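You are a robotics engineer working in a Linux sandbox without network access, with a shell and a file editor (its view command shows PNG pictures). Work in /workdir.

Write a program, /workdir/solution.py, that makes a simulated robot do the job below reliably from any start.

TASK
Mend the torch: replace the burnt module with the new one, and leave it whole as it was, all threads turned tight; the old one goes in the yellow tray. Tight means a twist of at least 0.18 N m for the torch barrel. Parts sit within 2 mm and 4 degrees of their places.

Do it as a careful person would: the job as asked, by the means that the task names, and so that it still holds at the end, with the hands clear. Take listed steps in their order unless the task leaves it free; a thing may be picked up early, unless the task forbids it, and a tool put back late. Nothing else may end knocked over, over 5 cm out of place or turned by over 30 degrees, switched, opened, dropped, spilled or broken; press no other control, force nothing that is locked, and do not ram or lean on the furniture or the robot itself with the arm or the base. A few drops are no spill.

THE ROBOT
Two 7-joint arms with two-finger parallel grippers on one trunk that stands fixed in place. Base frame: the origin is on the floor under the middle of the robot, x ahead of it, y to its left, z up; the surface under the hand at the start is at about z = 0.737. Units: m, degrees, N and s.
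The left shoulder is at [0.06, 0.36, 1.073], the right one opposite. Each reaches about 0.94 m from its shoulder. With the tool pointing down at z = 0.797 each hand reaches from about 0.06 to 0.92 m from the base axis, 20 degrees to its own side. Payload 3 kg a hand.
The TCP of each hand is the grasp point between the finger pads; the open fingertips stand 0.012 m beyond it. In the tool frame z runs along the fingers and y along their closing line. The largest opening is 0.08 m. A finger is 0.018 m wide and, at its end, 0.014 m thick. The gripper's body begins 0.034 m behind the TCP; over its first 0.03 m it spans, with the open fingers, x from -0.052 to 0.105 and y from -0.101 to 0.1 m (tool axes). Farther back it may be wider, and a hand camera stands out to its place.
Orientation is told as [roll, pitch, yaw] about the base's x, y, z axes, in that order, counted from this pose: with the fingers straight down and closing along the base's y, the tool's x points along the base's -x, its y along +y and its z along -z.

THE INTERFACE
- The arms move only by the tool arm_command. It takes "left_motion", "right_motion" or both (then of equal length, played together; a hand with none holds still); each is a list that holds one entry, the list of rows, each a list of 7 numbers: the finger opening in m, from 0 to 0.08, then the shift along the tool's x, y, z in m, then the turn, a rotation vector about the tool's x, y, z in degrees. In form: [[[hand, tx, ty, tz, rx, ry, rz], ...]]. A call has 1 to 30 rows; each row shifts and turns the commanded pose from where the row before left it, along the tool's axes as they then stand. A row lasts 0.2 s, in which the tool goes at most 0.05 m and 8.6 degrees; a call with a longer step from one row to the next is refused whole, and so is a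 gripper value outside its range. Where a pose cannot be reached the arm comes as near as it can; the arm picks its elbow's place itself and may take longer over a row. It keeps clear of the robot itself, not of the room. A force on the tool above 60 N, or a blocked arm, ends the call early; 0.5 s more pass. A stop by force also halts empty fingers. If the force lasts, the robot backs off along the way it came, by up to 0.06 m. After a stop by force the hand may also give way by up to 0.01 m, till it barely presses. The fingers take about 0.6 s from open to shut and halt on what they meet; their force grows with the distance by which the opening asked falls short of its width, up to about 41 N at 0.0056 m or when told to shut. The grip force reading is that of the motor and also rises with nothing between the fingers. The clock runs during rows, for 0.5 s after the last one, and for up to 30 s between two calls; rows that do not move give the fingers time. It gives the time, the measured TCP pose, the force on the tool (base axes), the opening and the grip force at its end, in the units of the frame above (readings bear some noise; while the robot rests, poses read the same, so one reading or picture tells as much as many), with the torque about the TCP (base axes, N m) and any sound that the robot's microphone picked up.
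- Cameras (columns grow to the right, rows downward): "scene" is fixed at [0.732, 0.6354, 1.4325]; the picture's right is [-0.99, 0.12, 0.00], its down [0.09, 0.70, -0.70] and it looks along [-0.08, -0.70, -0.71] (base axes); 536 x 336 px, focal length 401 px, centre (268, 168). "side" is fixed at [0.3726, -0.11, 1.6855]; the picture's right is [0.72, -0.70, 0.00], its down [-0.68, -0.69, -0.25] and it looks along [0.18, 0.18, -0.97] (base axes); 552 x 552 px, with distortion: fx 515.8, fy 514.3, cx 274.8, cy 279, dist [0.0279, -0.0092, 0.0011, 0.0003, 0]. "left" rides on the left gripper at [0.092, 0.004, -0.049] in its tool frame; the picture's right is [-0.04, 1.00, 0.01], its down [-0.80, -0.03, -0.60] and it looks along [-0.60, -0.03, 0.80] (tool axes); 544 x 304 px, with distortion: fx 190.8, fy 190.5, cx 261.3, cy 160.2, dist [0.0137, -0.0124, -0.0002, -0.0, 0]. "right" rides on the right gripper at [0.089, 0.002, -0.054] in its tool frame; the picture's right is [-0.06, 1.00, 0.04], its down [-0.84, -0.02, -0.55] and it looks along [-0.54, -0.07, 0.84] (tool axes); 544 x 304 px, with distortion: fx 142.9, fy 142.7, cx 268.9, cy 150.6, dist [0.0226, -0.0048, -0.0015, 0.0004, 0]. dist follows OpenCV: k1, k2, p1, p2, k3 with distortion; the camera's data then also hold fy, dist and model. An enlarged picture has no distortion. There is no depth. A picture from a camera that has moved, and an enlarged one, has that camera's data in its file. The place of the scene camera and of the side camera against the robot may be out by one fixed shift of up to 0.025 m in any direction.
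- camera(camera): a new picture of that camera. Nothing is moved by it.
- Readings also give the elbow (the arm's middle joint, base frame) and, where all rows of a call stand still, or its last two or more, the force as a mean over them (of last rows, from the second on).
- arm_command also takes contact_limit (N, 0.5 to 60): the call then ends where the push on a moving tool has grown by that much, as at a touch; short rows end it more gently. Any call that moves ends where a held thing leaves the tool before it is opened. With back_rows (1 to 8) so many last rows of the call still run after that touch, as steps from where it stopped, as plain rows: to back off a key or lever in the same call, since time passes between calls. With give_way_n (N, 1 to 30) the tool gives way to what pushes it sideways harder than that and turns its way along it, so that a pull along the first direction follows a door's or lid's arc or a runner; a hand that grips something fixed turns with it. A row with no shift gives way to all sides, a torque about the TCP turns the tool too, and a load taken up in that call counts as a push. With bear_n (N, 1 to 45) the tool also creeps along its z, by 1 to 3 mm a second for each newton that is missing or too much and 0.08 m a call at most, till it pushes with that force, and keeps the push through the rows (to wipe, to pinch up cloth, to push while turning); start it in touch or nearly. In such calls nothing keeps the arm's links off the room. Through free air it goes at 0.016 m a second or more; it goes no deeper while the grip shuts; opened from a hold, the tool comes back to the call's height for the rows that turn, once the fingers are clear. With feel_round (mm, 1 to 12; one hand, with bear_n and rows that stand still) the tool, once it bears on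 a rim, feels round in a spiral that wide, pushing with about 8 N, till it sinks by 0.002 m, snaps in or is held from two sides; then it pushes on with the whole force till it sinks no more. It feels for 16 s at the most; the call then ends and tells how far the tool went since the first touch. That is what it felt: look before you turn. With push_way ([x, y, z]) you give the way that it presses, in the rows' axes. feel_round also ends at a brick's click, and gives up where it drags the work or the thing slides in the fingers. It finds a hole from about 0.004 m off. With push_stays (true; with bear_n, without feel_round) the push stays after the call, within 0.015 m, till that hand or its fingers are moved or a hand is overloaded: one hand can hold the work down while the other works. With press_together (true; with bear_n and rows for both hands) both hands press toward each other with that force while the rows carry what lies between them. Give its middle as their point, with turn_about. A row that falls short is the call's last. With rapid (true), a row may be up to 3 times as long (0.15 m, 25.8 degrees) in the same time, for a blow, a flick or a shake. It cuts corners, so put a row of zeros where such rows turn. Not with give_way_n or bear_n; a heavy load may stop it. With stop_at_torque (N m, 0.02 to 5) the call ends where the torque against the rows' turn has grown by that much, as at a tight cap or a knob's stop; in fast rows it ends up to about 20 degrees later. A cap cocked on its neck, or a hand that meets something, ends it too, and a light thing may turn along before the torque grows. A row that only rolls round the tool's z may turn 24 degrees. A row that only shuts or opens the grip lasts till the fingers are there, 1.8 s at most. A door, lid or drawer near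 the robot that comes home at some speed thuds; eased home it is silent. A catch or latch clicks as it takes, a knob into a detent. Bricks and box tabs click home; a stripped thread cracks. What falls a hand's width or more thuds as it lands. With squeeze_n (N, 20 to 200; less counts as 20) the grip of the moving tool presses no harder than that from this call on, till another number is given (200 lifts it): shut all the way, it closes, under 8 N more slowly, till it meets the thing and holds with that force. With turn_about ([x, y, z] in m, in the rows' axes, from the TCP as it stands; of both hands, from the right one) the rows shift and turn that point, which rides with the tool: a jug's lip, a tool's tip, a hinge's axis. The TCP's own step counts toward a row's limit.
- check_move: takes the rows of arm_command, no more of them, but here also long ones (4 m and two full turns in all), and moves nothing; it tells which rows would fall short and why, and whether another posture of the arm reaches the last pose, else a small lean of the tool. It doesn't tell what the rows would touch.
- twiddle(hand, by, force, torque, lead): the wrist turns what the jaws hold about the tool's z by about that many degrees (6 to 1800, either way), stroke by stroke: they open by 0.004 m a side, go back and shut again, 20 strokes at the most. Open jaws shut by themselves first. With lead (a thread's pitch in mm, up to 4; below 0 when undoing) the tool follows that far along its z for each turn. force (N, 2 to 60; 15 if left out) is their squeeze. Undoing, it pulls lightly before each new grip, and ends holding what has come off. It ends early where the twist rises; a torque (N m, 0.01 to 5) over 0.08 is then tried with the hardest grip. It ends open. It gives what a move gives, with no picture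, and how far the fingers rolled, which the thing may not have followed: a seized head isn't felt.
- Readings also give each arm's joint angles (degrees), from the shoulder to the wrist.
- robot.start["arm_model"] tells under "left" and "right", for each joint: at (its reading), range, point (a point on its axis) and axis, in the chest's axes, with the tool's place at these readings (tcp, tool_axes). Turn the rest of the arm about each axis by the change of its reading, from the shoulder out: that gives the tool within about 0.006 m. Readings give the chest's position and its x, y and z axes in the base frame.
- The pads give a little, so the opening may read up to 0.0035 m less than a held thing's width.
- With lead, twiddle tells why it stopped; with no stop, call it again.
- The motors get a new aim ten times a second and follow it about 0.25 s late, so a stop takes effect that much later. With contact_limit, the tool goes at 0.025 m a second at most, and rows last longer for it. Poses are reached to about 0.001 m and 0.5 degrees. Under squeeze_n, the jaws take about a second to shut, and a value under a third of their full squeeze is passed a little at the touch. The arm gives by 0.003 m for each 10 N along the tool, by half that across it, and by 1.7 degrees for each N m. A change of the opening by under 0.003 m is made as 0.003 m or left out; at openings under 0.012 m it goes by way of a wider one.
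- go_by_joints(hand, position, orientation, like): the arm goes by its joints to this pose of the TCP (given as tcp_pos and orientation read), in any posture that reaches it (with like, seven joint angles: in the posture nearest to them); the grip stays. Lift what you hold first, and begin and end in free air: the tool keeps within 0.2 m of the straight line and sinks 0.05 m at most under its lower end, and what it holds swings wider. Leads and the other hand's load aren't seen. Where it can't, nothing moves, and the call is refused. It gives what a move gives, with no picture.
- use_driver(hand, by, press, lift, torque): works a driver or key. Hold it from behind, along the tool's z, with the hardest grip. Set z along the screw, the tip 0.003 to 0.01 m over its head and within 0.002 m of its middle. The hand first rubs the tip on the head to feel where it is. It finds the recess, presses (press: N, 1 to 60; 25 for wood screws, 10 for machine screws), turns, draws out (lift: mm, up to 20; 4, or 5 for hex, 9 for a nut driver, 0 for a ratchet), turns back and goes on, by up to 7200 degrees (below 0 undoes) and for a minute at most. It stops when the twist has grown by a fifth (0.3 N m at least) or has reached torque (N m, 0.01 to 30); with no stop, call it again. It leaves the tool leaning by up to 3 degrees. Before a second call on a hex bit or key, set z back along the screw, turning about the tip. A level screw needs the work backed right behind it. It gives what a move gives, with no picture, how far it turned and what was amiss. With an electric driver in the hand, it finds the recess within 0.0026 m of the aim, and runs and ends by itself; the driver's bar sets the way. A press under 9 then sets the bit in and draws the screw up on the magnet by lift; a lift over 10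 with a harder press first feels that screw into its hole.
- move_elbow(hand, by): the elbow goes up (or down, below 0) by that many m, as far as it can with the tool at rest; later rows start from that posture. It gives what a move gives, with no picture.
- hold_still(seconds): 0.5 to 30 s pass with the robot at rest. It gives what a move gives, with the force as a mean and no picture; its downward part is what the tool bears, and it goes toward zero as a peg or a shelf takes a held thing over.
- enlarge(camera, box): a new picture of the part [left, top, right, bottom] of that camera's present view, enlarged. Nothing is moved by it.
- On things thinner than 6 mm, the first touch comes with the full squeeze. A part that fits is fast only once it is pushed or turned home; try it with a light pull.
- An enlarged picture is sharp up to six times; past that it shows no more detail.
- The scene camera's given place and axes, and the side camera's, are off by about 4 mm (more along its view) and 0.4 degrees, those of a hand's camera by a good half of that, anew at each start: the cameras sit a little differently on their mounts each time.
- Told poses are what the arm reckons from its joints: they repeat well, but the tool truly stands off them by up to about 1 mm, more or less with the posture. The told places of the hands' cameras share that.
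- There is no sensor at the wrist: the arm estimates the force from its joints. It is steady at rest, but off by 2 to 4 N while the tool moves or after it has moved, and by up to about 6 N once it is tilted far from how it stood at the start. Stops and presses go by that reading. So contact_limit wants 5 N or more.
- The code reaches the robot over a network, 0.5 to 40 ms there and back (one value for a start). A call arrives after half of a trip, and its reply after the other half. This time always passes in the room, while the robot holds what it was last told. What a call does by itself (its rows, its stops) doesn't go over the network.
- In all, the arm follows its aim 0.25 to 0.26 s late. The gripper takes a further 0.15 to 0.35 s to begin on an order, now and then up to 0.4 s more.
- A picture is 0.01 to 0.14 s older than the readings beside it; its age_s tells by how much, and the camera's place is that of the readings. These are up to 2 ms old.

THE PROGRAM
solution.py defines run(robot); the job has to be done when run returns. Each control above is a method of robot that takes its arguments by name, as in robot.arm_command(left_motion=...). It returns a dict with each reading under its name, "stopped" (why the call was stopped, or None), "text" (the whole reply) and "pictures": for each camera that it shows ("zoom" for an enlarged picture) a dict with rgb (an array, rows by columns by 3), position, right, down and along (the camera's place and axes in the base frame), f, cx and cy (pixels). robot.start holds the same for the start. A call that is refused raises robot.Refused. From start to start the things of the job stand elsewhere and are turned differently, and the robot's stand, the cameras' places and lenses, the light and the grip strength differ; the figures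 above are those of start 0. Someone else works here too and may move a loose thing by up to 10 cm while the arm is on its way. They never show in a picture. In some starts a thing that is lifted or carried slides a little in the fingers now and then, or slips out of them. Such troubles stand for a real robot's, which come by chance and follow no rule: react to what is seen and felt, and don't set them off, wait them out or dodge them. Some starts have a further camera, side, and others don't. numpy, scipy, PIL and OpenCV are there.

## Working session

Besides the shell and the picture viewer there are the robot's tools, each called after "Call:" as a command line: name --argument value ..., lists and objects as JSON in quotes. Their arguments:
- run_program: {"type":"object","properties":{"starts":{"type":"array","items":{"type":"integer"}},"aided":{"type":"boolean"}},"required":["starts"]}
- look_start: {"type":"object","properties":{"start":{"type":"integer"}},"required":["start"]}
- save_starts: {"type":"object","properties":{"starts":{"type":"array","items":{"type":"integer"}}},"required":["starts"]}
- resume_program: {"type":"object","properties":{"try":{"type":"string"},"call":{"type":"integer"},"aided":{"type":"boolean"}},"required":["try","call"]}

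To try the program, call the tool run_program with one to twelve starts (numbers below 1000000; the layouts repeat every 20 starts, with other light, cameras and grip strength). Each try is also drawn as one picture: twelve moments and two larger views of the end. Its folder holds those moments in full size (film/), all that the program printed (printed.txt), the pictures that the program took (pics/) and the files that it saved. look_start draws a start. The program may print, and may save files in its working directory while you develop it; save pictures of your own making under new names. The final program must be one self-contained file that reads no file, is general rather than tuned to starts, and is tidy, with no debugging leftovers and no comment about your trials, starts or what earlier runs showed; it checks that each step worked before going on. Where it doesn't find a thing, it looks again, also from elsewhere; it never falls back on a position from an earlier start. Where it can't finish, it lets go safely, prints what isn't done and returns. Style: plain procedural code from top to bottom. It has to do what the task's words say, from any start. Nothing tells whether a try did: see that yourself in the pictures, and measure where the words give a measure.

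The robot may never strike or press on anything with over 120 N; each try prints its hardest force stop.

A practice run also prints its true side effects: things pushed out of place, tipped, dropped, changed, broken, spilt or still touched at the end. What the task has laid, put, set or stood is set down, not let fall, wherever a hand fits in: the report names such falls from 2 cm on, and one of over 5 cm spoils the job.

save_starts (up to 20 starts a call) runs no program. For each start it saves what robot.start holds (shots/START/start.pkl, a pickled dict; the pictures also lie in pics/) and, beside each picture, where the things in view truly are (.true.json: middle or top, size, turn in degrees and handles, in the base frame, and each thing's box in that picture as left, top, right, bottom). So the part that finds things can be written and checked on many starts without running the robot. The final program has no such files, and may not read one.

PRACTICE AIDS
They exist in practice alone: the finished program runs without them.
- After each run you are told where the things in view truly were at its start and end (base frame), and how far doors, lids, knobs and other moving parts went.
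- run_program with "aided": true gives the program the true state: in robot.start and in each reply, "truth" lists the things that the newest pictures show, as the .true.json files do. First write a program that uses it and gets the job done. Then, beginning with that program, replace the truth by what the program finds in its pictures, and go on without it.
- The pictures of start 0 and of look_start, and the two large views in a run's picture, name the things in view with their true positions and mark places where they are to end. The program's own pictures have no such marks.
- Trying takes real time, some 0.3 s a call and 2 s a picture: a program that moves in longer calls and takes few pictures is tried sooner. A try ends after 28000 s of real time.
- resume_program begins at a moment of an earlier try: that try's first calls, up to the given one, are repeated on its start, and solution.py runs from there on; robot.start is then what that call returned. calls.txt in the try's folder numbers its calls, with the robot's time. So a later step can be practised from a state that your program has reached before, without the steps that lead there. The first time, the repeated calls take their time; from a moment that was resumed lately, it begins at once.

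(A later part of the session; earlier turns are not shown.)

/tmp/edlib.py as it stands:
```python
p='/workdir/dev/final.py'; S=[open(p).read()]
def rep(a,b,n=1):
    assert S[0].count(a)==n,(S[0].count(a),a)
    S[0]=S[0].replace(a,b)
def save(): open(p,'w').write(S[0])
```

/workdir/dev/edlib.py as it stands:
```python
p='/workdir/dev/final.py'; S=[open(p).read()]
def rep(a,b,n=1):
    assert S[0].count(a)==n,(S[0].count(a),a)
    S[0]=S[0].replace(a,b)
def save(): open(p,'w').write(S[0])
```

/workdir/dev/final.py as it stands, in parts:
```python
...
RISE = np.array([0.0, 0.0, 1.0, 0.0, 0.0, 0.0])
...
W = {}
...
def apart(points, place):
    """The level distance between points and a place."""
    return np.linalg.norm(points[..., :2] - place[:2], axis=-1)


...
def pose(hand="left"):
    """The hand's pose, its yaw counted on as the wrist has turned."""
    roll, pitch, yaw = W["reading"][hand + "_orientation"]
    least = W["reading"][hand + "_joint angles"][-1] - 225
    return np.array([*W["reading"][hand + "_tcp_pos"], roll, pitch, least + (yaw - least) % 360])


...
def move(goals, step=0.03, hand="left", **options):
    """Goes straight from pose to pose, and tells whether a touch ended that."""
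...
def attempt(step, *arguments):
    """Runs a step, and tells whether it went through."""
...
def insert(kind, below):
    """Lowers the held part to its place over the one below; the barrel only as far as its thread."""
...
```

```bash
cd /workdir; cat dev/final.py | sed -n 820,1200p; cat dev/p_flip.py; cat dev/build.sh; cat dev/ctx.sh
```

```text
        W["held"], PARTS[kind] = None, part
        raise RuntimeError(f"the {kind} did not come up with the hand")
    W["failed_grips"].pop()


def holding_pose(place, yaw, pitches=PITCH_RANGE):
    """The hand's pose at which the held part rests on this place, as upright as may be."""
    goal = np.array([0, 0, 0, 0, np.clip(lean(W["held"]["axis"]), *pitches), yaw])
    part = carried(goal)
    goal[:3] = place + extent(part, -UP) * UP - part["centre"]
    return goal


def lower(place, yaw, pitches=PITCH_RANGE):
    """Carries the held part over a place and lowers it till it bears. Gives by how much it stands too high."""
    travel(holding_pose(place, yaw, pitches))
    check_hold()
    goal = holding_pose(place, yaw, pitches)
    settle(goal + (pose()[2] - goal[2]) * RISE)
    if not move([pose() - (pose()[2] - goal[2] + 0.008) * RISE], 0.002, contact_limit=6):
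        raise RuntimeError(f"the {W['held']['kind']} met nothing to stand on")
    if pose()[2] - goal[2] > 0.008:
        check_hold()
    return pose()[2] - holding_pose(place, yaw, goal[[4, 4]])[2]


def release():
    """Opens the fingers and draws them back. Gives the pose in which the part was left."""
    part, W["held"] = W["held"] and carried(pose()), None
    grip(W["reading"]["left_grip_width"] + 0.014)
    move([pose() - [*(0.035 * tool_axes(pose())[:, 2]), 0, 0, 0]], 0.01)
    return part


def leave():
    """Lets go of the held part and finds how it stands."""
    part = release()
    PARTS[part["kind"]] = part
    fit = examine(part)
    if fit["support"] < 0.8 * SURE:
        raise RuntimeError(f"the {part['kind']} did not stay where it was put")
    PARTS[part["kind"]] = fit


def free_spot(hand="left", pitches=PITCH_RANGE):
    """A bare place near the torch, well off other things, and a yaw at which this hand can set the held part there."""
    kind, side = W["held"]["kind"], 1 if hand == "left" else -1
    places = lattice(np.array([*W["seat"][:2], W["table"]]), [0.19, 0.29, 0], 0.02)
    room = look_up(CELL * ndimage.distance_transform_edt(W["bare"] & (ground() == 0)), places)
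    places, room = places[room > size(kind, "radius") + 0.012], room[room > size(kind, "radius") + 0.012]
    if not len(places):
        raise RuntimeError(f"there is no room for the {kind}")
    merits = 15 * np.minimum(room, 0.07) - 2 * apart(places, W["seat"]) - apart(places, pose())
    merits -= 10 * np.maximum(np.abs(apart(places, W["shoulder"] * [1, side, 1]) - 0.56) - 0.17, 0)
    for other in (W["tray"], *PARTS.values()):
        merits += 8 * np.minimum(apart(places, other["centre"]), 0.13) * (apart(other["centre"], W["seat"]) > 0.03)
    yaws = YAWS[side * YAWS <= YAWS.max()]
    offsets = np.array([holding_pose(np.zeros(3), yaw, pitches) for yaw in yaws])
    poses = (np.pad(places, ((0, 0), (0, 3)))[:, None] + offsets).reshape(-1, 6)
    turning = np.abs(yaws + 100) / 50 if offsets[0, 4] > 25 else np.abs(yaws - WORK_YAW) / 1000
    goal = best_pose(poses, (merits[:, None] - turning).ravel(), kind)
    return np.array([*carried(goal)["centre"][:2], W["table"]]), goal[5]


def set_aside():
    place, yaw = free_spot()
    if lower(place, yaw) > 0.008:
        W["bare"] &= apart(GRID, place) > 0.04
        raise RuntimeError("something lies on the place that was free")
    leave()


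def turn_over():
    """Passes the held part face to face to the right hand, which sets it down the other way up."""
    kind = W["held"]["kind"]
    place, yaw = free_spot("right", (0, 0))
    rise(0.3)
    move([[0.45, 0, W["table"] + 0.38, -90, 45, 0]])
    check_hold()
    meeting = np.array([*carried(pose())["centre"], 90, -45, 0]) - [0, SHAPES[kind]["hold"] / 1000, 0, 0, 0, 0]
    W["opening"] = 2 * size(kind, "radius") + 0.02
    move([meeting - [0, 0.04, 0, 0, 0, 0]], hand="right")
    move([meeting], 0.005, "right")
    shut_on(kind, "right")
    release()
    move([[0.45, 0.6, W["table"] + 0.38, 0, 0, 0]])
    W["opening"], over = 0, np.array([*place, 0, 0, yaw])
    move([over + 0.34 * RISE, over + 0.05 * RISE], hand="right")
    move([over + 0.01 * RISE], 0.002, "right", contact_limit=6)
    grip(2 * size(kind, "radius") + 0.014, hand="right")
    park_right_arm()
    if not locate(kind, [dict(kind=kind, centre=place - size(kind, "foot") * UP, axis=UP)]):
        raise RuntimeError(f"the {kind} did not stay where it was put")


def stand_up(kind, least=0.92):
    """Sets a fallen part down again and again, each time more upright. The lens is too flat for that."""
    for _ in range(5):
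        if PARTS[kind]["axis"][2] > least:
            return
        pick(kind)
        if kind == "lens" and W["held"]["axis"][2] > 0.9:
            turn_over()
        else:
            set_aside()
    raise RuntimeError(f"the {kind} could not be stood up")


def set_down_anyhow():
    """Sets down what may still be in the fingers, allowing for it to hang lower than it did."""
    if W["held"]:
        grip(0)
        if W["reading"]["left_grip_width"] > 0.005:
            W["held"]["centre"][2] += 0.025
            travel(holding_pose(*free_spot()))
            move([pose() - (pose()[2] - W["table"] - 0.01) * RISE], 0.003, contact_limit=6)


def attempt(step, *arguments):
    """Runs a step, and tells whether it went through."""
    try:
        step(*arguments)
    except Exception as trouble:
        print("Trouble:", trouble)
        return False
    return True


# ---------------------------------------------------------------- the job

def case_follows():
    """Lifts the gripped barrel bit by bit, and tells as soon as the front of the case rises with it.

    The lift goes on till a barrel that slid back on to its thread would be out of the fingers."""
    front = lattice(W["seat"] + np.array([-0.028, 0, -0.016]) * W["scale"], [0, 0.015, 0.008], 0.0007)

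    def tint(view, points):
        colours = cv2.remap(np.float32(view["rgb"]), np.float32(project(view, points)[None]), None, cv2.INTER_LINEAR)[0]
        redness = colours[:, 0] - colours[:, 1]
        return unit(redness - redness.mean())

    before = tint(picture(front.mean(0), 0.03), front)
    for _ in range(4):
        move([pose() + 0.009 * RISE], 0.002)
        view = picture(front.mean(0), 0.03)
        matches = [before @ tint(view, front + mm / 1000 * UP) for mm in range(14)]
        if max(matches[4:]) > max(0.5, *matches[:4]):
            return True
    return False


def take_barrel(goal, yaw):
    """Takes a fresh grip on the barrel, true to its axis, with the hand at this yaw."""
    goal = np.array([*goal[:5], yaw])
    grip(2 * size("barrel", "radius") + 0.014)
    move([goal])
    settle(goal)
    shut_on("barrel")


def roll_to(yaw, **options):
    return command([[0, 0, 0, 0, 0, 0, (pose()[5] - yaw) / 10]] * 10, **options)


def unscrew():
    """Turns the barrel until it lifts off without the case, and ends holding it.

    A barrel that has fallen on its thread catches there until it is turned in a little."""
    grip_height = (SHAPES["barrel"]["hold"] + 3) / 1000
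    goal = reach_for("barrel", np.array([*PARTS["barrel"]["centre"], 0, 0, WORK_YAW]) + grip_height * RISE)
    for strokes in (8 if W["screwed"] else 0, 0, 4, 0, 4):
        for stroke in range(strokes):
            take_barrel(goal, -130)
            if roll_to(15, stop_at_torque=2 if W["screwed"] and not stroke else 0.6):
                break
        if not strokes:
            take_barrel(goal, -45)
            roll_to(-135, stop_at_torque=TWIST)
            roll_to(15, stop_at_torque=0.6)
        W["screwed"] = False
        lift_off = at_home("barrel")["centre"][2] + 0.006 * W["scale"]
        held = in_tool(dict(PARTS["barrel"], centre=np.maximum(PARTS["barrel"]["centre"], [-9, -9, lift_off])))
        if not case_follows():
            W["held"] = held
            del PARTS["barrel"]
            return check_hold()
        move([pose() + (goal - pose()) * RISE], 0.002, contact_limit=10)
    raise RuntimeError("the barrel does not come off")


def in_tray(part):
    beyond = beyond_rim(part["centre"][:2] - W["tray"]["centre"], W["tray"]["yaw"])
    return beyond < -0.01 and part["centre"][2] < W["table"] + 0.025


def discard():
    """Sets the held burnt module in the tray, which may have been moved since it was seen."""
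    for height, slack in ((0.08, 0.012), (0.08, 0.018), (0.2, 0.018), (0.08, 0.018), (0.08, 0.025)):
        place, yaw = np.array([*W["tray"]["centre"], W["table"] + 0.004]), W["tray"]["yaw"]
        skews = np.array([-20, 0, 20] * 2)
        yaws = yaw + skews + np.repeat([0, -180 if yaw > -30 else 180], 3)
        poses = np.array([holding_pose(place, option, (0, 0)) for option in yaws])
        goal = best_pose(poses, -np.abs(skews) / 200 - np.abs(yaws + 45) ** 2 / 40000, "burnt module")
        travel(goal + height * RISE)
        tray = find_tray([picture(place, 0.2)], apart(GRID, place) < 0.13)
        W["tray"] = tray or W["tray"]
        if tray and apart(tray["centre"], place) < slack:
            if lower(place, goal[5], (0, 0)) > 0.008:
                break
            leave()
            if in_tray(PARTS["burnt module"]):
                return
            break
    raise RuntimeError("the burnt module did not get into the tray")


def seated(kind):
    miss = PARTS[kind]["centre"] - at_home(kind)["centre"]
    return np.linalg.norm(miss[:2]) < 0.0035 and abs(miss[2]) < 0.002 and PARTS[kind]["axis"][2] > np.cos(np.radians(4))


def insert(kind, below):
    """Lowers the held part to its place over the one below; the barrel only as far as its thread."""
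    place = np.array([*below["centre"][:2], at_home(kind)["centre"][2] + size(kind, "foot")])
    goal = best_pose(np.array([holding_pose(place, yaw) for yaw in YAWS]), -np.abs(YAWS - WORK_YAW) / 200, kind)
    for nudge in ((0, 0, 0), (0.0012, 0, 0), (-0.0012, 0, 0), (0, 0.0012, 0), (0, -0.0012, 0)):
        high = lower(place + nudge, goal[5])
        if kind == "new module" and 0.003 < high < 0.012:
            high -= pose()[2]
            command([[0] * 7] * 3, bear_n=8, feel_round=4)
            high += pose()[2]
        if high < (0.012 if kind == "barrel" else 0.002):
            return
    raise RuntimeError(f"the {kind} does not go into its place")


def tighten():
    """Screws the barrel down until the twist is met twice over, the second time at once."""
    W.update(held=None, screwed=True)
    PARTS["barrel"] = at_home("barrel")
    goal = np.array([*PARTS["barrel"]["centre"], 0, 0, WORK_YAW]) + 0.018 * RISE
    take_barrel(goal + 0.004 * RISE, WORK_YAW)
    for _ in range(5):
        reply = W["reading"] = W["robot"].twiddle(hand="left", by=1500, force=25, lead=2, torque=TWIST)
        W["opening"] = min(0.08, reply["left_grip_width"])
        move([goal])
        if "rose to the torque" in (reply["stopped"] or "") and abs(reply["fingers rolled"]) < 20:
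            release()
            PARTS["barrel"] = examine(PARTS["barrel"])
            if seated("barrel"):
                return
            break
    raise RuntimeError("the barrel did not screw down tight")


def inner_parts():
    return ["new module", *(["optics"] if "optics" in PARTS else ["reflector", "lens"])]


def clear_away(kinds):
    """Sets aside those of these parts that lie on something or near the seat, or crowd a lower part."""
    for kind in sorted(kinds, key=lambda name: -PARTS[name]["centre"][2]):
        part = PARTS[kind]
        lower_parts = PARTS.keys() & inner_parts() if kind == "barrel" else []
        room = apart(np.array([W["seat"], *(PARTS[name]["centre"] for name in lower_parts)]), part["centre"]).min()
        if room < 3.1 * size(kind, "radius") or part["centre"][2] - extent(part, -UP) > W["table"] + 0.012:
            pick(kind)
            set_aside()


def mend():
    """Does whatever is still to do, as the parts now lie."""
    inner, done = inner_parts(), 0
    while done < len(inner) and seated(inner[done]):
        done += 1
    if on_axis(PARTS["barrel"]):
        unscrew()
        set_aside()
    clear_away(["barrel", *inner[done:]])
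    to_set_down = not W["discarded"] and len(W["failed_grips"]) < 3
    if to_set_down or not in_tray(PARTS["burnt module"]):
        stand_up("burnt module", -0.5)
        pick("burnt module")
        discard()
        W["discarded"] = True
    if not done:
        seat = examine(at_home("seat"))
        if seat["support"] < 0.6 * SURE:
            raise RuntimeError("the seat is not clear")
        W["seat"] = seat["centre"]
    for k, kind in list(enumerate(inner))[done:]:
        stand_up(kind)
        pick(kind)
        insert(kind, PARTS[inner[k - 1]] if k else at_home("seat"))
        leave()
        if not seated(kind):
            raise RuntimeError(f"the {kind} does not sit right")
    stand_up("barrel")
    pick("barrel")
    insert("barrel", at_home("seat"))
    tighten()


def report_undone():
    print("Not done: the torch is not closed tight over the new module.")
    for kind in inner_parts():
        if kind not in PARTS or not seated(kind):
            print(f"Not done: the {kind} was not seen in its place.")
    if not (W["tray"] and "burnt module" in PARTS and in_tray(PARTS["burnt module"])):
        print("Not done: the burnt module was not seen in the tray.")


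def make_ready(robot):
    """Notes where the left shoulder is, and how the left camera sits on its hand."""
    start = robot.start
    PARTS.clear()
    W.update(robot=robot, reading=start, opening=0.08, held=None, screwed=True, seat=None, tray=None,
             discarded=False, fitted={}, failed_grips=[], table=ROUGH_TABLE, scale=1.0, mount_error=np.zeros(6),
             shoulder=np.add(start["chest position"], start["arm_model"]["left"]["point"][0]))
    camera, here = start["pictures"]["left"], pose()
    W["camera"] = dict(camera, position=(camera["position"] - here[:3]) @ tool_axes(here),
                       **{way: camera[way] @ tool_axes(here) for way in ("right", "down", "along")})


def withdraw():
    """Takes the empty hand high up. An arm that is hemmed in gets a new posture, if the hand is in free air."""
    rest = np.array([0.45, 0.25, W["table"] + 0.34, 0, 0, WORK_YAW])
    if not (attempt(rise, 0.34) and reachable(rest)) and pose()[2] > W["table"] + 0.1:
        W["reading"] = W["robot"].go_by_joints(hand="left", position=rest[:3].tolist(), orientation=rest[3:].tolist(),
                                               like=W["robot"].start["left_joint angles"])


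def look_and_mend():
    park_right_arm()
    if W["seat"] is None:
        gauge_torch()
    missing = look_round()
    trim_map()
    if missing:
        if "barrel" in PARTS and not on_axis(PARTS["barrel"]):
            clear_away([kind for kind in PARTS if "module" not in kind])
        raise RuntimeError(f"the {missing} was not found")
    mend()


def run(robot):
    make_ready(robot)
    for _ in range(10):
        if attempt(look_and_mend):
            print("The torch is mended and the burnt module is in the tray.")
            break
        attempt(set_down_anyhow)
        attempt(release)
        attempt(withdraw)
    else:
        report_undone()
    attempt(withdraw)
_ca = clear_away
_S = dict(done=False)
def clear_away(kinds):
    if not _S['done']:
        _S['done'] = True; del PARTS['optics']; PARTS.update(lens=at_home('lens'), reflector=at_home('reflector'))
        pick('lens'); turn_over(); del PARTS['lens']; raise RuntimeError('STAGED: lens turned upside down')
    _ca(kinds)
#!/bin/bash
# build.sh [extra python appended]   -> development build with logging;   build.sh clean -> the deliverable
cd /workdir
if [ "$1" = clean ]; then cp dev/final.py solution.py; else cat dev/final.py dev/harness.py > solution.py; echo "$1" >> solution.py; fi
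python3 -c "import ast;ast.parse(open('solution.py').read())" && wc -l dev/final.py
#!/bin/bash
# ctx.sh RUNDIR FROMCALL TOCALL -> condensed log
awk -v a=$2 -v b=$3 '$1>=a && $1<=b' /workdir/runs/$1/log.txt | grep -v "a7 HELD\|carry top" | awk '!(/measure v3 a1/ && last ~ /measure v3/ && $1==lc) {print} {last=$0; lc=$1}' | sed 's/measure //; s/ unreach.*//; s/true tilt/tt/; s/np.float64//; s/stopped in row/row/' | cut -c1-5,13-165
```

```bash
cd /workdir; cat runs/048_start7/printed.txt | head -30; grep -n "" runs/048_start7/calls.txt | sed -n 100,150p | cut -c1-220; cat dev/harness.py
```

```text
Trouble: the arm fell short of its goal
Trouble: it found no way there; nothing moved
Trouble: the lens was not found
Trouble: the lens was not found
Trouble: the lens was not found
Trouble: the lens was not found
Trouble: the lens was not found
Trouble: the lens was not found
Trouble: the lens was not found
Trouble: the lens was not found
Trouble: the lens was not found
Not done: the torch is not closed tight over the new module.
Not done: the new module was not seen in its place.
Not done: the reflector was not seen in its place.
Not done: the lens was not seen in its place.
Not done: the burnt module was not seen in the tray.
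100:100 112.7 s arm_command
101:101 113.4 s arm_command
102:102 114.1 s arm_command
103:103 115.7 s arm_command
104:104 118.2 s arm_command
105:105 119.3 s arm_command
106:106 123.6 s arm_command
107:107 125.2 s arm_command
108:108 127.7 s arm_command
109:109 128.6 s arm_command
110:110 132.9 s arm_command
111:111 134.5 s arm_command
112:112 137.1 s arm_command
113:113 138.2 s arm_command
114:114 142.5 s arm_command
115:115 143.2 s arm_command
116:116 143.9 s arm_command
117:117 144.6 s arm_command
118:118 146.2 s arm_command
119:119 148.7 s arm_command
120:120 149.8 s arm_command
121:121 154.1 s arm_command
122:122 154.8 s arm_command
123:123 156.4 s arm_command
124:124 158.9 s arm_command
125:125 160.1 s arm_command
126:126 164.3 s arm_command
127:127 166.3 s arm_command
128:128 168.8 s arm_command
129:129 168.9 s enlarge
130:130 170.4 s arm_command
131:131 170.4 s enlarge
132:132 171.9 s arm_command
133:133 173.4 s arm_command
134:134 175.5 s arm_command
135:135 176.2 s arm_command
136:136 176.9 s arm_command
137:137 177.6 s arm_command
138:138 179.2 s arm_command
139:139 182.5 s arm_command
140:140 185.1 s arm_command
141:141 185.1 s enlarge
142:142 187.4 s arm_command
143:143 187.4 s enlarge
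144:144 188.9 s arm_command
145:145 188.9 s enlarge
146:146 190.4 s arm_command
147:147 190.4 s enlarge
148:148 191.9 s arm_command
149:149 191.9 s enlarge
150:150 191.9 s enlarge


# ================= development harness (not part of the final program)
import pickle as _pk, time as _tm, traceback as _tb, io as _io, contextlib as _cx
_H = dict(T={}, n=0, calls=0, clock=0, picks=0, armed=None, log=None)
_NAME = {'barrel':'torch barrel','optics':'torch reflector','reflector':'torch reflector','lens':'torch lens','new module':'new module','burnt module':'burnt module','seat':'torch case'}
def _log(*a): print(f"{_H['calls']:4d} {_H['clock']:6.1f} p{_H['n']:03d}", *a, file=_H['log'], flush=True)
def _r(x, k=1000, d=1): return str(np.round(np.array(x) * k, d).tolist()).replace(', ', ' ')
class _Robot:
    def __init__(s, r): s.r = r; s.start = r.start; s.Refused = r.Refused; s.note(r.start)
    def note(s, r):
        _H['clock'] = r.get('clock', _H['clock'])
        T = r.get('truth') or []
        for o in (T['things'] if isinstance(T, dict) else T):
            if o['name'] == 'leaflet' and abs(o['centre'][1] - .08) > .25: continue
            _H['T'][o['name']] = {**_H['T'].get(o['name'], {}), **o}
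    def __getattr__(s, name):
        def call(**kw):
            if name == 'arm_command' and _H['armed'] is not None and W['held'] and 'left_motion' in kw:
                rows = kw['left_motion'][0]; d = np.cumsum([np.linalg.norm(r[1:4]) for r in rows])
                if d[-1] >= _H['armed']:
                    k = int(np.argmax(d >= _H['armed'])); _H['armed'] = None; w = min(.08, W['reading']['left_grip_width'] + .008)
                    rows = rows[:k] + [[w] + r[1:] for r in rows[k:k + 3]]
                    _H['calls'] += 1; r = s.r.arm_command(**dict(kw, left_motion=[rows])); s.note(r); _log('STAGED DROP', W['held']['kind'], r['left_tcp_pos'])
                    return dict(r, stopped='staged: the held thing left the tool', left_grip_width=w)
                _H['armed'] -= d[-1]
            _H['calls'] += 1; r = getattr(s.r, name)(**kw); s.note(r)
            if name == 'enlarge':
                _H['n'] += 1; z = dict(r['pictures']['zoom']); r['pictures']['zoom']['n'] = _H['n']
                z.update(png=cv2.imencode('.png', z.pop('rgb'))[1], n=_H['n'], truth=dict(_H['T']), pose=pose(), W={k: W.get(k) for k in ('scale','mount_error','seat','table','held','tray')})
                _pk.dump(z, open(f"p{_H['n']:03d}.pkl", 'wb'))
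            if name == 'move_elbow': _log('elbow', r['left_joint angles'], r['stopped'])
            if name == 'twiddle': _log('twiddle', r['fingers rolled'], r['strokes'], r['stopped'], r['left_orientation'])
            if name == 'check_move' and 'every row' not in r['text']: _H['unreach'] = _H.get('unreach', 0) + 1
            if name == 'arm_command' and r['stopped'] and kw.get('contact_limit') != 6: _log('STOP', r['stopped'][:75], r['left_tcp_pos'], r['left_orientation'], r['left_wrist_force'])
            if name == 'arm_command' and 'feel_round' in kw: _log('FEEL', r['stopped'])
            for k, v in r.items():
                if 'sound' in k or 'heard' in k: _log('SOUND', k, v)
            return r
        return call
def _fit(f):
    o = _H['T'].get(_NAME[f['kind']]); t = f"{f['kind']} sup {f.get('support', 0):.2f} at {_r(f['centre'] - [0, 0, W['table']])} tilt {np.degrees(np.arccos(np.clip(f['axis'][2], -1, 1))):.1f}"
    if W.get('seat') is not None and apart(f['centre'], W['seat']) < .01: t += f" home {_r(f['centre'] - at_home(f['kind'])['centre'])}"
    return t + (f" | err {_r(f['centre'] - o['centre'])} true tilt {o.get('tilt')}" if o else '')
def _wrap(name, after):
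    f = globals()[name]
    def g(*a, **k):
        t = _tm.process_time(); r = f(*a, **k); m = after(r, *a, **k)
        if m is not None: _log(name, m, f'({_tm.process_time() - t:.0f}s)' if _tm.process_time() - t > 3 else '')
        return r
    globals()[name] = g
def _took(r, *a):
    _H['picks'] += 1
    for n, d in _DROPS(_H['rng']):
        if n == _H['picks']: _H['armed'] = d
_wrap('measure', lambda r, kind, views, c, axes, *a, **k: f"v{len(views)} a{len(axes)} {'HELD ' if W['held'] else ''}" + _fit(r))
_wrap('sweep', lambda r, kind, views, c, axes, *a: f"{kind} {len(c)}x{len(axes)} " + ' '.join(f"{_r(p[0] - [0, 0, W['table']], d=0)}:{p[2]:.2f}" for p in r) if len(views) > 3 else None)
_wrap('gauge_torch', lambda r: f"scale {W['scale']:.3f} table {W['table']:.4f} true {_H['T'].get('new module', {}).get('foot_top_z')} seat {_r(W['seat'])} mount {_r(W['mount_error'])}")
_wrap('find_tray', lambda r, *a: f"{r} true {[_H['T'].get('yellow tray', {}).get(k) for k in ('centre', 'yaw')]}")
_wrap('best_pose', lambda r, p, m, kind: f"{kind} {_r(r[:3] - [0, 0, W['table']], d=0)} {_r(r[3:], 1, 0)} unreach {_H.get('unreach', 0)}")
_wrap('lower', lambda r, *a: f"high {r * 1000:.1f} F {W['reading']['left_wrist_force']}")
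_wrap('shut_on', lambda r, kind, *a: None if kind == 'barrel' and pose()[5] < -90 else f"{kind} dw {(W['reading']['left_grip_width'] - 2 * size(kind, 'radius')) * 1000:.1f}")
_wrap('check_hold', lambda r: f"in hand {_r(W['held']['centre'])} lean {lean(W['held']['axis']):.1f}")
_wrap('case_follows', lambda r: r)
def _roll(r, *a, **k):
    F = W['reading']['left_wrist_force']; b, c = _H['T'].get('torch barrel', {}), _H['T'].get('torch case', {})
    return f"{a} stop {r} F {np.hypot(*F[:2]):.0f} {F[2]:.0f} M {W['reading']['left_moment'][2]} B {b.get('yaw')} {b.get('tilt')} C {c.get('tilt')}"
_wrap('roll_to', _roll)
_wrap('move', lambda r, g, *a, **k: f"carry top {(max(p[2] for p in g) - W['table']) * 1000:.0f} end {(g[-1][2] - W['table']) * 1000:.0f}" if W['held'] and len(g) > 2 else None)
_wrap('trim_map', lambda r: _pk.dump(dict(heights=W['heights'], bare=W['bare'], ground=ground(), parts=PARTS, truth=_H['T']), open(f"map{_H['n']:03d}.pkl", 'wb')) or list(PARTS))
_wrap('pick', _took); _wrap('unscrew', _took)
_run = run
def run(robot):
    _H['log'] = open('log.txt', 'w'); rb = _Robot(robot); seed = int(abs(sum(robot.start['left_joint angles'] + robot.start['left_tcp_pos'])) * 1e4 + robot.start['pictures'].get('left', {'f': 0})['f'] * 100)
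    _H['rng'] = seed; out = print
    globals()['print'] = lambda *a, **k: out(*a, **k) if k else (_log('PRINT', *a), out(*[str(x)[:70] for x in a]))
    try: _run(rb)
    except Exception: _log(_tb.format_exc()); out(_tb.format_exc()[-300:])
    _log('END', {n: (o.get('centre'), o.get('tilt')) for n, o in _H['T'].items() if n in _NAME.values()})
def _DROPS(seed): return []
_attempt = attempt
def attempt(step, *arguments):
    def logged(*a):
        try: step(*a)
        except RuntimeError: raise
        except Exception: _log('Traceback', _tb.format_exc()); raise
    return _attempt(logged, *arguments)
```

```bash
cd /workdir; dev/ctx.sh 048_start7 160 215; sed -n 175,200p runs/048_start7/calls.txt; ls runs/048_start7 | head -30
```

```text
 169 p040 v3 a1 barrel sup 0.75 at [563.6 51.9 32.5] tilt 0.1 | err [0.6 0.9 -0.1] tt 0 
 171 p040 best_pose lens [684.0 92.0 110.0] [0.0 0.0 25.0]
 174 p041 v1 a1 lens sup 0.65 at [684.3 92.2 101.0] tilt 0.5 home [0.5 0.3 -0.1] | err [0.3 0.2 0.3] tt 0 
 176 p042 v1 a1 lens sup 0.64 at [684.8 92.2 101.2] tilt 0.4 home [0.9 0.2 0.2] | err [0.8 0.2 0.6] tt 0 
 180 p042 shut_on lens dw -1.3 
 182 p043 v1 a1 HELD lens sup 0.65 at [684.1 92.3 131.1] tilt 0.5 home [0.2 0.3 30.1] | err [0.1 0.3 0.5] tt 0 
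 182 p043 check_hold in hand [0.9 0.1 8.3] lean -0.8 
 184 p043 best_pose lens [645.0 272.0 18.0] [0.0 0.0 0.0]
 187 p044 v1 a1 HELD lens sup 0.60 at [449.2 -9.0 380.7] tilt 90.3 | err [0.2 1.0 0.0] tt 90 
 187 p044 check_hold in hand [0.8 0.3 8.4] lean -0.5 
 190 p044 shut_on lens dw -1.3 
 194 p044 PRINT Trouble: the arm fell short of its goal
 199 p044 Traceback Traceback (most recent call last):
 199 p044 PRINT Trouble: it found no way there; nothing moved
 200 p044 SOUND heard thud
175 227.2 s arm_command
176 227.2 s enlarge
177 228.0 s arm_command
178 228.7 s arm_command
179 229.4 s arm_command
180 231.1 s arm_command
181 233.2 s arm_command
182 233.2 s enlarge
183 233.8 s check_move
184 233.8 s check_move
185 235.6 s arm_command
186 239.3 s arm_command
187 239.3 s enlarge
188 245.6 s arm_command
189 247.9 s arm_command
190 249.6 s arm_command
191 250.7 s arm_command
192 252.0 s arm_command
193 256.3 s arm_command
194 259.7 s arm_command
195 260.8 s arm_command
196 262.1 s arm_command
197 262.8 s arm_command
198 262.8 s check_move
199 263.9 s arm_command
200 270.9 s arm_command
calls.txt
film
film.png
log.txt
map026.pkl
map104.pkl
map182.pkl
map245.pkl
map305.pkl
map365.pkl
map428.pkl
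map491.pkl
map554.pkl
map617.pkl
p001.pkl
p002.pkl
p003.pkl
p004.pkl
p005.pkl
p006.pkl
p007.pkl
p008.pkl
p009.pkl
p010.pkl
p011.pkl
p012.pkl
p013.pkl
p014.pkl
p015.pkl
p016.pkl
```

```bash
cd /workdir; python3 - <<'E'
import sys; sys.path.insert(0,'/workdir/dev')
from edlib import *
rep('''    merits -= 10 * np.maximum(np.abs(apart(places, W["shoulder"] * [1, side, 1]) - 0.56) - 0.17, 0)
''','''    strain = np.maximum(np.abs(apart(places, W["shoulder"] * [1, side, 1]) - 0.56) - 0.17, 0)
    merits -= (10 if hand == "left" else 100) * strain
''',1)
rep('''    move([over + 0.34 * RISE, over + 0.05 * RISE], hand="right")
    move([over + 0.01 * RISE], 0.002, "right", contact_limit=6)
''','''    attempt(move, [over + 0.3 * RISE, over + 0.05 * RISE], 0.03, "right")
    move([pose("right") - (pose("right")[2] - W["table"] - 0.01) * RISE], 0.002, "right", contact_limit=6)
''',1)
save()
E
dev/build.sh "$(cat dev/p_flip.py)"; dev/ctx.sh 048_start17 0 2000 | grep -n "PRINT\|STOP\|SOUND" | head; cat runs/048_start17/printed.txt
```

```text
1177 dev/final.py
47: 196 p043 STOP row 6 (left hand): the held thing left the tool; the commanded p [0.4467, 0.0608, 1.0233] [0.4, 0.0, -90.4] [-1.8, 0.0, 1.5]
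48: 196 p043 PRINT Trouble: row 6 (left hand): the held thing left the tool; the commanded pose is now the measured one
119: 415 p100 PRINT The torch is mended and the burnt module is in the tray.
Trouble: stopped in row 6 (left hand): the held thing left the tool; the comman
The torch is mended and the burnt module is in the tray.
```

```bash
cd /workdir; dev/ctx.sh 048_start17 185 420 | grep -v "roll_to\|twiddle" | head -80
```

```text
 185 p041 v1 a1 lens sup 0.60 at [447.8 61.5 98.7] tilt 0.7 home [-0.1 0.6 0.6] | err [-0.2 -0.5 1.7] tt 0 
 187 p042 v1 a1 lens sup 0.60 at [447.4 61.9 98.3] tilt 0.7 home [-0.5 1.1 0.2] | err [-0.6 -0.1 1.3] tt 0 
 191 p042 shut_on lens dw -1.5 
 193 p043 v1 a1 HELD lens sup 0.64 at [447.3 61.7 127.5] tilt 0.5 home [-0.5 0.8 29.3] | err [0.3 -0.3 0.4] tt 0 
 193 p043 check_hold in hand [-0.0 0.3 9.9] lean 0.1 
 195 p043 best_pose lens [348.0 221.0 20.0] [0.0 0.0 -20.0]
 196 p043 STOP row 6 (left hand): the held thing left the tool; the commanded p [0.4467, 0.0608, 1.0233] [0.4, 0.0, -90.4] [-1.8, 0.0, 1.5]
 196 p043 PRINT Trouble: row 6 (left hand): the held thing left the tool; the commanded pose is now the measured one
 199 p043 best_pose lens [528.0 -59.0 45.0] [0.0 0.0 0.0]
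 217 p045 elbow [15.9, -53.0, -0.5, 165.7, -9.3, 73.3, -51.0] None
 236 p052 find_tray {'centre': array([ 0.42 , -0.145]), 'yaw': 54, 'support': (0.8529841303746736)} true [[0.418, -0.147, 0.744], 146.0] 
 243 p055 v3 a1 new module sup 0.82 at [463.9 151.6 15.6] tilt 0.2 | err [-0.1 0.6 1.6] tt 0 
 249 p058 v3 a1 barrel sup 0.81 at [328.5 40.0 31.6] tilt 0.1 | err [0.5 -0.0 0.5] tt 0 
 249 p058 sweep optics 26622x1 [448.0 61.0 77.0]:0.95 [448.0 61.0 100.0]:0.38 [445.0 101.0 14.0]:0.36 [490.0 106.0 14.0]:0.32 
 255 p061 v3 a1 optics sup 0.74 at [447.3 61.8 79.8] tilt 0.3 home [-0.5 0.9 -0.1] | err [0.3 0.8 0.7] tt 0 
 255 p061 trim_map ['new module', 'barrel', 'optics', 'burnt module'] 
 257 p061 best_pose optics [447.0 62.0 82.0] [0.0 0.0 -20.0]
 259 p062 v1 a1 optics sup 0.89 at [447.3 61.8 79.5] tilt 0.5 home [-0.6 1.0 -0.3] | err [0.3 0.8 0.5] tt 0 
 261 p063 v1 a1 optics sup 0.81 at [447.2 61.9 80.1] tilt 0.4 home [-0.7 1.0 0.3] | err [0.2 0.9 1.1] tt 0 
 262 p063 shut_on optics dw 0.0 
 264 p064 v1 a1 HELD optics sup 0.83 at [447.0 62.2 109.1] tilt 0.3 home [-0.9 1.4 29.3] | err [-0.0 0.2 0.1] tt 0 
 264 p064 check_hold in hand [-0.2 0.4 2.0] lean 0.1 
 266 p064 best_pose optics [528.0 -80.0 17.0] [0.0 0.0 0.0]
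 268 p065 v1 a1 HELD optics sup 0.83 at [527.3 -80.1 40.1] tilt 0.5 | err [0.3 0.9 0.1] tt 0 
 268 p065 check_hold in hand [0.0 0.3 2.1] lean 0.5 
 272 p065 lower high 0.2 F [-1.3, -0.5, 1.1] 
 282 p068 v3 a1 optics sup 0.62 at [528.9 -80.3 14.3] tilt 0.3 | err [-0.1 -0.3 0.3] tt 0 
 284 p068 best_pose burnt module [448.0 61.0 70.0] [0.0 0.0 -20.0]
 286 p069 v1 a1 burnt module sup 0.68 at [447.3 61.7 60.0] tilt 0.1 home [-0.5 0.9 -0.6] | err [-0.7 0.7 -0.1] tt 0 
 288 p070 v1 a1 burnt module sup 0.66 at [448.5 61.0 59.8] tilt 0.9 home [0.6 0.2 -0.8] | err [0.5 0.0 -0.2] tt 0 
 292 p070 shut_on burnt module dw -1.0 
 294 p071 v1 a1 HELD burnt module sup 0.81 at [448.6 61.6 90.7] tilt 0.6 home [0.7 0.7 30.1] | err [0.6 0.6 0.7] tt 0 
 294 p071 check_hold in hand [-0.1 0.1 7.3] lean 0.5 
 296 p071 best_pose burnt module [420.0 -145.0 26.0] [0.0 0.0 34.0]
 298 p072 find_tray {'centre': array([ 0.42 , -0.145]), 'yaw': 54, 'support': (0.8141717962762807)} true [[0.418, -0.147, 0.744], 146.0] 
 300 p073 v1 a1 HELD burnt module sup 0.81 at [420.0 -144.3 39.6] tilt 0.3 | err [0.0 0.7 0.6] tt 0 
 300 p073 check_hold in hand [0.1 0.1 6.9] lean 0.6 
 304 p073 lower high 0.3 F [-1.4, -0.7, 2.2] 
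 313 p075 elbow [37.5, 33.3, 17.4, 111.1, -15.2, 37.6, -80.5] None
 314 p076 v3 a1 burnt module sup 0.74 at [419.7 -145.8 18.6] tilt 0.6 | err [-0.3 0.2 0.5] tt 0 
 321 p079 v3 a1 seat sup 0.62 at [447.3 60.5 45.8] tilt 0.0 home [-0.6 -0.3 -0.5] | err [-0.7 -0.5 15.7] tt 0 
 323 p079 best_pose new module [464.0 152.0 25.0] [0.0 0.0 -80.0]
 326 p080 v1 a1 new module sup 0.79 at [463.6 151.1 14.4] tilt 0.3 | err [-0.4 0.1 0.3] tt 0 
 329 p081 v1 a1 new module sup 0.87 at [464.0 151.4 15.0] tilt 0.3 | err [0.0 0.4 1.0] tt 0 
 333 p081 shut_on new module dw -1.0 
 335 p082 v1 a1 HELD new module sup 0.81 at [464.1 151.7 44.5] tilt 0.4 | err [0.1 -0.3 0.5] tt 0 
 335 p082 check_hold in hand [-0.1 0.2 8.8] lean -0.0 
 337 p082 best_pose new module [447.0 60.0 69.0] [0.0 -0.0 -20.0]
 340 p083 v1 a1 HELD new module sup 0.83 at [447.4 61.5 81.2] tilt 0.5 home [0.1 1.0 21.1] | err [0.4 0.5 0.2] tt 0 
 340 p083 check_hold in hand [0.4 0.4 11.4] lean -0.4 
 342 p083 lower high 0.3 F [-0.1, -0.3, 1.4] 
 351 p086 v3 a1 new module sup 0.80 at [447.6 59.9 60.4] tilt 0.5 home [0.4 -0.7 0.2] | err [-0.4 -0.1 0.3] tt 0 
 353 p086 best_pose optics [529.0 -80.0 16.0] [0.0 0.0 -5.0]
 355 p087 v1 a1 optics sup 0.83 at [528.9 -80.1 14.8] tilt 0.5 | err [-0.1 -0.1 0.8] tt 0 
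 357 p088 v1 a1 optics sup 0.82 at [529.1 -80.2 14.6] tilt 0.3 | err [0.1 -0.2 0.6] tt 0 
 360 p088 shut_on optics dw 0.0 
 362 p089 v1 a1 HELD optics sup 0.80 at [528.8 -80.1 43.9] tilt 0.4 | err [-0.2 0.9 -0.1] tt 0 
 362 p089 check_hold in hand [0.6 0.5 1.5] lean 0.6 
 364 p089 best_pose optics [448.0 59.0 81.0] [0.0 1.0 -20.0]
 366 p090 v1 a1 HELD optics sup 0.79 at [447.2 60.3 104.9] tilt 0.5 home [-0.0 -0.2 25.5] | err [0.2 0.3 0.9] tt 0 
 366 p090 check_hold in hand [0.1 0.7 2.0] lean 0.4 
 370 p090 lower high 0.4 F [-1.0, 1.0, 2.5] 
 379 p093 v3 a1 optics sup 0.70 at [447.5 59.9 79.6] tilt 0.5 home [0.3 -0.7 0.3] | err [0.5 0.9 0.6] tt 0 
 381 p093 best_pose barrel [329.0 40.0 47.0] [0.0 0.0 -10.0]
 383 p094 v1 a1 barrel sup 0.81 at [328.4 40.2 31.5] tilt 0.1 | err [0.4 0.2 0.4] tt 0 
 385 p095 v1 a1 barrel sup 0.80 at [328.7 40.3 31.4] tilt 0.1 | err [0.7 0.3 0.3] tt 0 
 386 p095 shut_on barrel dw -1.0 
 388 p096 v1 a1 HELD barrel sup 0.84 at [328.4 40.2 60.2] tilt 0.1 | err [0.4 0.2 0.2] tt 0 
 388 p096 check_hold in hand [0.7 0.6 15.9] lean 0.3 
 390 p096 best_pose barrel [448.0 60.0 91.0] [0.0 0.0 0.0]
 392 p097 v1 a1 HELD barrel sup 0.84 at [447.3 60.8 153.8] tilt 0.3 home [0.0 0.3 78.9] | err [0.3 0.8 -0.2] tt 0 
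 392 p097 check_hold in hand [0.2 0.3 15.8] lean 0.4 
 394 p097 lower high 7.8 F [-0.6, -0.2, 2.8] 
 399 p097 shut_on barrel dw -0.7 
 415 p100 v3 a1 barrel sup 0.80 at [447.7 60.9 75.3] tilt 0.2 home [0.5 0.4 0.4] | err [-0.3 -0.1 0.3] tt 0 
 415 p100 PRINT The torch is mended and the burnt module is in the tray.
 417 p100 END {'new module': ([0.448, 0.061, 0.794], 0), 'torch reflector': ([0.448, 0.062, 0.813], 0), 'torch lens': ([0.448, 0.062, 0.831], 0), 'torch barre
```

Call:
run_program --starts '[7,2,5]' --aided true

```text
start 7: the program ran to its end; ended at 1386 s after 1051 calls; force stops 0; side effects: none; picture: runs/049_start7/film.png
truly, at the start (base frame, m): new module middle [0.644, -0.107, 0.762], turned 35.0 degrees; torch reflector middle [0.684, 0.092, 0.829], turned -97.0 degrees; torch lens middle [0.684, 0.091, 0.847], turned -97.0 degrees; torch barrel middle [0.684, 0.091, 0.824], turned -97.0 degrees; burnt module middle [0.684, 0.092, 0.809], turned -97.0 degrees; yellow tray top [0.554, -0.093, 0.751], turned 86.0 degrees; tumbler middle [0.558, 0.177, 0.793], turned 6.0 degrees; wire middle [0.652, 0.491, 0.838], turned to 0.0 degrees (shut 0.0, open 80.0); wire middle [0.655, 0.519, 0.838], turned to 0.0 degrees (shut 0.0, open 80.0); red lock peg middle [0.652, 0.463, 0.768], turned -97.0 degrees; yellow tray middle [0.554, -0.093, 0.758], turned 86.0 degrees; torch case middle [0.684, 0.091, 0.778], turned -97.0 degrees; flat brown box lid flap middle [0.629, -0.292, 0.748], turned to 0.0 degrees (shut 90.0, open 0.0); thick yellow wire middle [0.654, 0.491, 0.777], turned -97.0 degrees; wire middle [0.659, 0.546, 0.838], turned to 0.0 degrees (shut 0.0, open 80.0); flat brown box left lid wing middle [0.511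, -0.369, 0.748], turned to 0.0 degrees (shut 90.0, open 0.0)
truly, at the end (base frame, m): 
truly, parts that move: wire turns from 0 (shut) to 80 (open) degrees: 0 at the start, 0 to 0 on the way, 0 at the end; wire turns from 0 (shut) to 80 (open) degrees: 0 at the start, 0 to 0 on the way, 0 at the end; flat brown box lid flap turns from 90 (shut) to 0 (open) degrees: 0 at the start, 0 to 0 on the way, 0 at the end; wire turns from 0 (shut) to 80 (open) degrees: 0 at the start, 0 to 0 on the way, 0 at the end; flat brown box left lid wing turns from 90 (shut) to 0 (open) degrees: 0 at the start, 0 to 0 on the way, 0 at the end; wire turns from 0 (shut) to 80 (open) degrees: 0 at the start, 0 to 0 on the way, 0 at the end; wire turns from 0 (shut) to 80 (open) degrees: -0 at the start, -0 to -0 on the way, -0 at the end; wire turns from 0 (shut) to 80 (open) degrees: -0 at the start, -0 to -0 on the way, -0 at the end
Trouble: STAGED: lens turned upside down
Trouble: the arm fell short of its goal
Trouble: the arm fell short of its goal
Trouble: the arm fell short of its goal
Trouble: the arm fell short of its goal
Trouble: the arm fell short of its goal
Trouble: the arm fell short of its goal
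Trouble: the arm fell short of its goal
Trouble: the arm fell short of its goal
Trouble: the arm fell short of its goal
Trouble: the arm fell short of its goal
Trouble: the arm fell short of its goal
Trouble: the arm fell short of its goal
Trouble: the arm fell short of its goal
Trouble: the arm fell short of its goal
Trouble: the arm fell short of its goal
Trouble: the arm fell short of its goal
Trouble: the arm fell short of its goal
Trouble: the arm fell short of its goal
Trouble: the arm fell short of its goal
Trouble: the arm fell short of its goal
Trouble: the arm fell short of its goal
Trouble: the arm fell short of its goal
Trouble: the arm fell short of its goal
Trouble: the arm fell short of its goal
Trouble: the arm fell short of its goal
Trouble: the arm fell short of its goal
Trouble: the arm fell short of its goal
Not done: the torch is not closed tight over the new module.
Not done: the lens was not seen in its place.

start 2: the program ran to its end; ended at 903 s after 545 calls; force stops 0; side effects: none; picture: runs/049_start2/film.png
truly, at the start (base frame, m): new module middle [0.462, -0.194, 0.749], turned -83.0 degrees; torch reflector middle [0.555, 0.093, 0.815], turned -96.0 degrees; torch lens middle [0.555, 0.093, 0.832], turned -96.0 degrees; torch barrel middle [0.555, 0.093, 0.81], turned -96.0 degrees; burnt module middle [0.555, 0.093, 0.795], turned -96.0 degrees; yellow tray top [0.433, 0.061, 0.738], turned -137.0 degrees; plastic cup middle [0.637, 0.3, 0.8], turned 115.0 degrees; tea jar middle [0.495, 0.294, 0.785], turned 145.0 degrees; wire middle [0.52, 0.496, 0.817], turned to 0.0 degrees (shut 0.0, open 80.0); wire middle [0.522, 0.521, 0.817], turned to 0.0 degrees (shut 0.0, open 80.0); wire middle [0.525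, 0.547, 0.817], turned to 0.0 degrees (shut 0.0, open 80.0); red lock peg middle [0.519, 0.471, 0.754], turned -96.0 degrees; torch case middle [0.555, 0.093, 0.765], turned -96.0 degrees; thick yellow wire middle [0.521, 0.496, 0.762], turned -96.0 degrees; flat brown box lid flap middle [0.505, -0.29, 0.736], turned to 0.0 degrees (shut 90.0, open 0.0); wire middle [0.528, 0.572, 0.817], turned to 0.0 degrees (shut 0.0, open 80.0)
truly, at the end (base frame, m): new module middle [0.555, 0.093, 0.795], turned -6.0 degrees; torch reflector middle [0.555, 0.092, 0.815], turned -118.0 degrees; torch lens middle [0.555, 0.092, 0.832], turned -106.0 degrees; torch barrel middle [0.555, 0.093, 0.81], turned 116.0 degrees; burnt module middle [0.431, 0.061, 0.753], turned -158.0 degrees; yellow tray top [0.433, 0.061, 0.738], turned -137.0 degrees; torch case middle [0.555, 0.093, 0.765], turned -95.0 degrees; leaflet middle [0.758, -0.054, 0.867], turned -86.0 degrees; yellow tray middle [0.433, 0.061, 0.745], turned -137.0 degrees; tea jar middle [0.495, 0.294, 0.785], turned 145.0 degrees; plastic cup middle [0.637, 0.3, 0.8], turned 115.0 degrees; red bundle middle [0.368, -0.827, 0.747], turned -92.0 degrees; flat brown box left front ear middle [0.346, -0.676, 0.736], turned to -0.0 degrees (shut 90.0, open 0.0); flat brown box inner wall middle [0.458, -0.735, 0.736], turned to 0.0 degrees (shut 90.0, open 0.0); flat brown box wall top middle [0.461, -0.711, 0.736], turned to -0.0 degrees (shut 90.0, open 0.0); flat brown box front wall middle [0.463, -0.686, 0.736], turned to -0.0 degrees (shut 90.0, open 0.0)
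truly, parts that move: wire turns from 0 (shut) to 80 (open) degrees: 0 at the start, 0 to 0 on the way, 0 at the end; wire turns from 0 (shut) to 80 (open) degrees: 0 at the start, 0 to 0 on the way, 0 at the end; wire turns from 0 (shut) to 80 (open) degrees: 0 at the start, 0 to 0 on the way, 0 at the end; flat brown box lid flap turns from 90 (shut) to 0 (open) degrees: 0 at the start, 0 to 0 on the way, 0 at the end; wire turns from 0 (shut) to 80 (open) degrees: 0 at the start, 0 to 0 on the way, 0 at the end; wire turns from 0 (shut) to 80 (open) degrees: 0 at the start, 0 to 0 on the way, 0 at the end; flat brown box inner wall turns from 90 (shut) to 0 (open) degrees: 0 at the start, 0 to 0 on the way, 0 at the end; flat brown box left front ear turns from 90 (shut) to 0 (open) degrees: -0 at the start, -0 to -0 on the way, -0 at the end
Trouble: STAGED: lens turned upside down
The torch is mended and the burnt module is in the tray.

start 5: the program ran to its end; ended at 1059 s after 643 calls; force stops 0; side effects: none; picture: runs/049_start5/film.png
truly, at the start (base frame, m): new module middle [0.388, 0.141, 0.76], turned -121.0 degrees; torch reflector middle [0.493, 0.186, 0.824], turned -86.0 degrees; torch lens middle [0.493, 0.186, 0.84], turned -86.0 degrees; torch barrel middle [0.493, 0.186, 0.819], turned -86.0 degrees; burnt module middle [0.493, 0.186, 0.805], turned -86.0 degrees; yellow tray top [0.492, -0.012, 0.75], turned -113.0 degrees; tumbler middle [0.416, 0.406, 0.792], turned -42.0 degrees; wire middle [0.391, 0.572, 0.841], turned to 0.0 degrees (shut 0.0, open 80.0); wire middle [0.392, 0.572, 0.816], turned to 0.0 degrees (shut 0.0, open 80.0); wire middle [0.389, 0.601, 0.841], turned to 0.0 degrees (shut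 0.0, open 80.0); torch case middle [0.493, 0.186, 0.775], turned -86.0 degrees; red lock peg middle [0.396, 0.543, 0.768], turned -86.0 degrees; yellow tray middle [0.492, -0.012, 0.757], turned -113.0 degrees; wire middle [0.39, 0.601, 0.816], turned to 0.0 degrees (shut 0.0, open 80.0); thick yellow wire middle [0.393, 0.572, 0.778], turned -86.0 degrees; flat brown box lid flap middle [0.507, -0.2, 0.748], turned to 0.0 degrees (shut 90.0, open 0.0)
truly, at the end (base frame, m): new module middle [0.493, 0.187, 0.805], turned -30.0 degrees; torch reflector middle [0.493, 0.187, 0.824], turned -76.0 degrees; torch lens middle [0.493, 0.187, 0.84], turned 106.0 degrees; torch barrel middle [0.493, 0.186, 0.819], turned -1.0 degrees; burnt module middle [0.496, -0.016, 0.764], turned 56.0 degrees; yellow tray top [0.492, -0.012, 0.75], turned -113.0 degrees; torch case middle [0.493, 0.186, 0.775], turned -86.0 degrees; leaflet middle [0.722, 0.184, 0.879], turned -77.0 degrees; tumbler middle [0.416, 0.406, 0.792], turned -42.0 degrees; yellow tray middle [0.492, -0.012, 0.757], turned -113.0 degrees; red bundle middle [0.462, -0.752, 0.758], turned -82.0 degrees; blue bundle middle [0.472, -0.832, 0.758], turned -89.0 degrees; flat brown box left front ear middle [0.415, -0.607, 0.748], turned to -0.0 degrees (shut 90.0, open 0.0); flat brown box inner wall middle [0.535, -0.647, 0.748], turned to 0.0 degrees (shut 90.0, open 0.0); flat brown box wall top middle [0.534, -0.623, 0.748], turned to -0.0 degrees (shut 90.0, open 0.0); green bundle middle [0.612, -0.748, 0.758], turned -91.0 degrees
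truly, parts that move: wire turns from 0 (shut) to 80 (open) degrees: 0 at the start, 0 to 0 on the way, 0 at the end; wire turns from 0 (shut) to 80 (open) degrees: 0 at the start, 0 to 0 on the way, 0 at the end; wire turns from 0 (shut) to 80 (open) degrees: 0 at the start, 0 to 0 on the way, 0 at the end; wire turns from 0 (shut) to 80 (open) degrees: 0 at the start, 0 to 0 on the way, 0 at the end; flat brown box lid flap turns from 90 (shut) to 0 (open) degrees: 0 at the start, 0 to 0 on the way, 0 at the end; wire turns from 0 (shut) to 80 (open) degrees: 0 at the start, 0 to 0 on the way, 0 at the end; wire turns from 0 (shut) to 80 (open) degrees: 0 at the start, 0 to 0 on the way, 0 at the end; flat brown box left front ear turns from 90 (shut) to 0 (open) degrees: -0 at the start, -0 to -0 on the way, -0 at the end
Trouble: STAGED: lens turned upside down
Trouble: the arm fell short of its goal
Trouble: the arm fell short of its goal
The torch is mended and the burnt module is in the tray.
```

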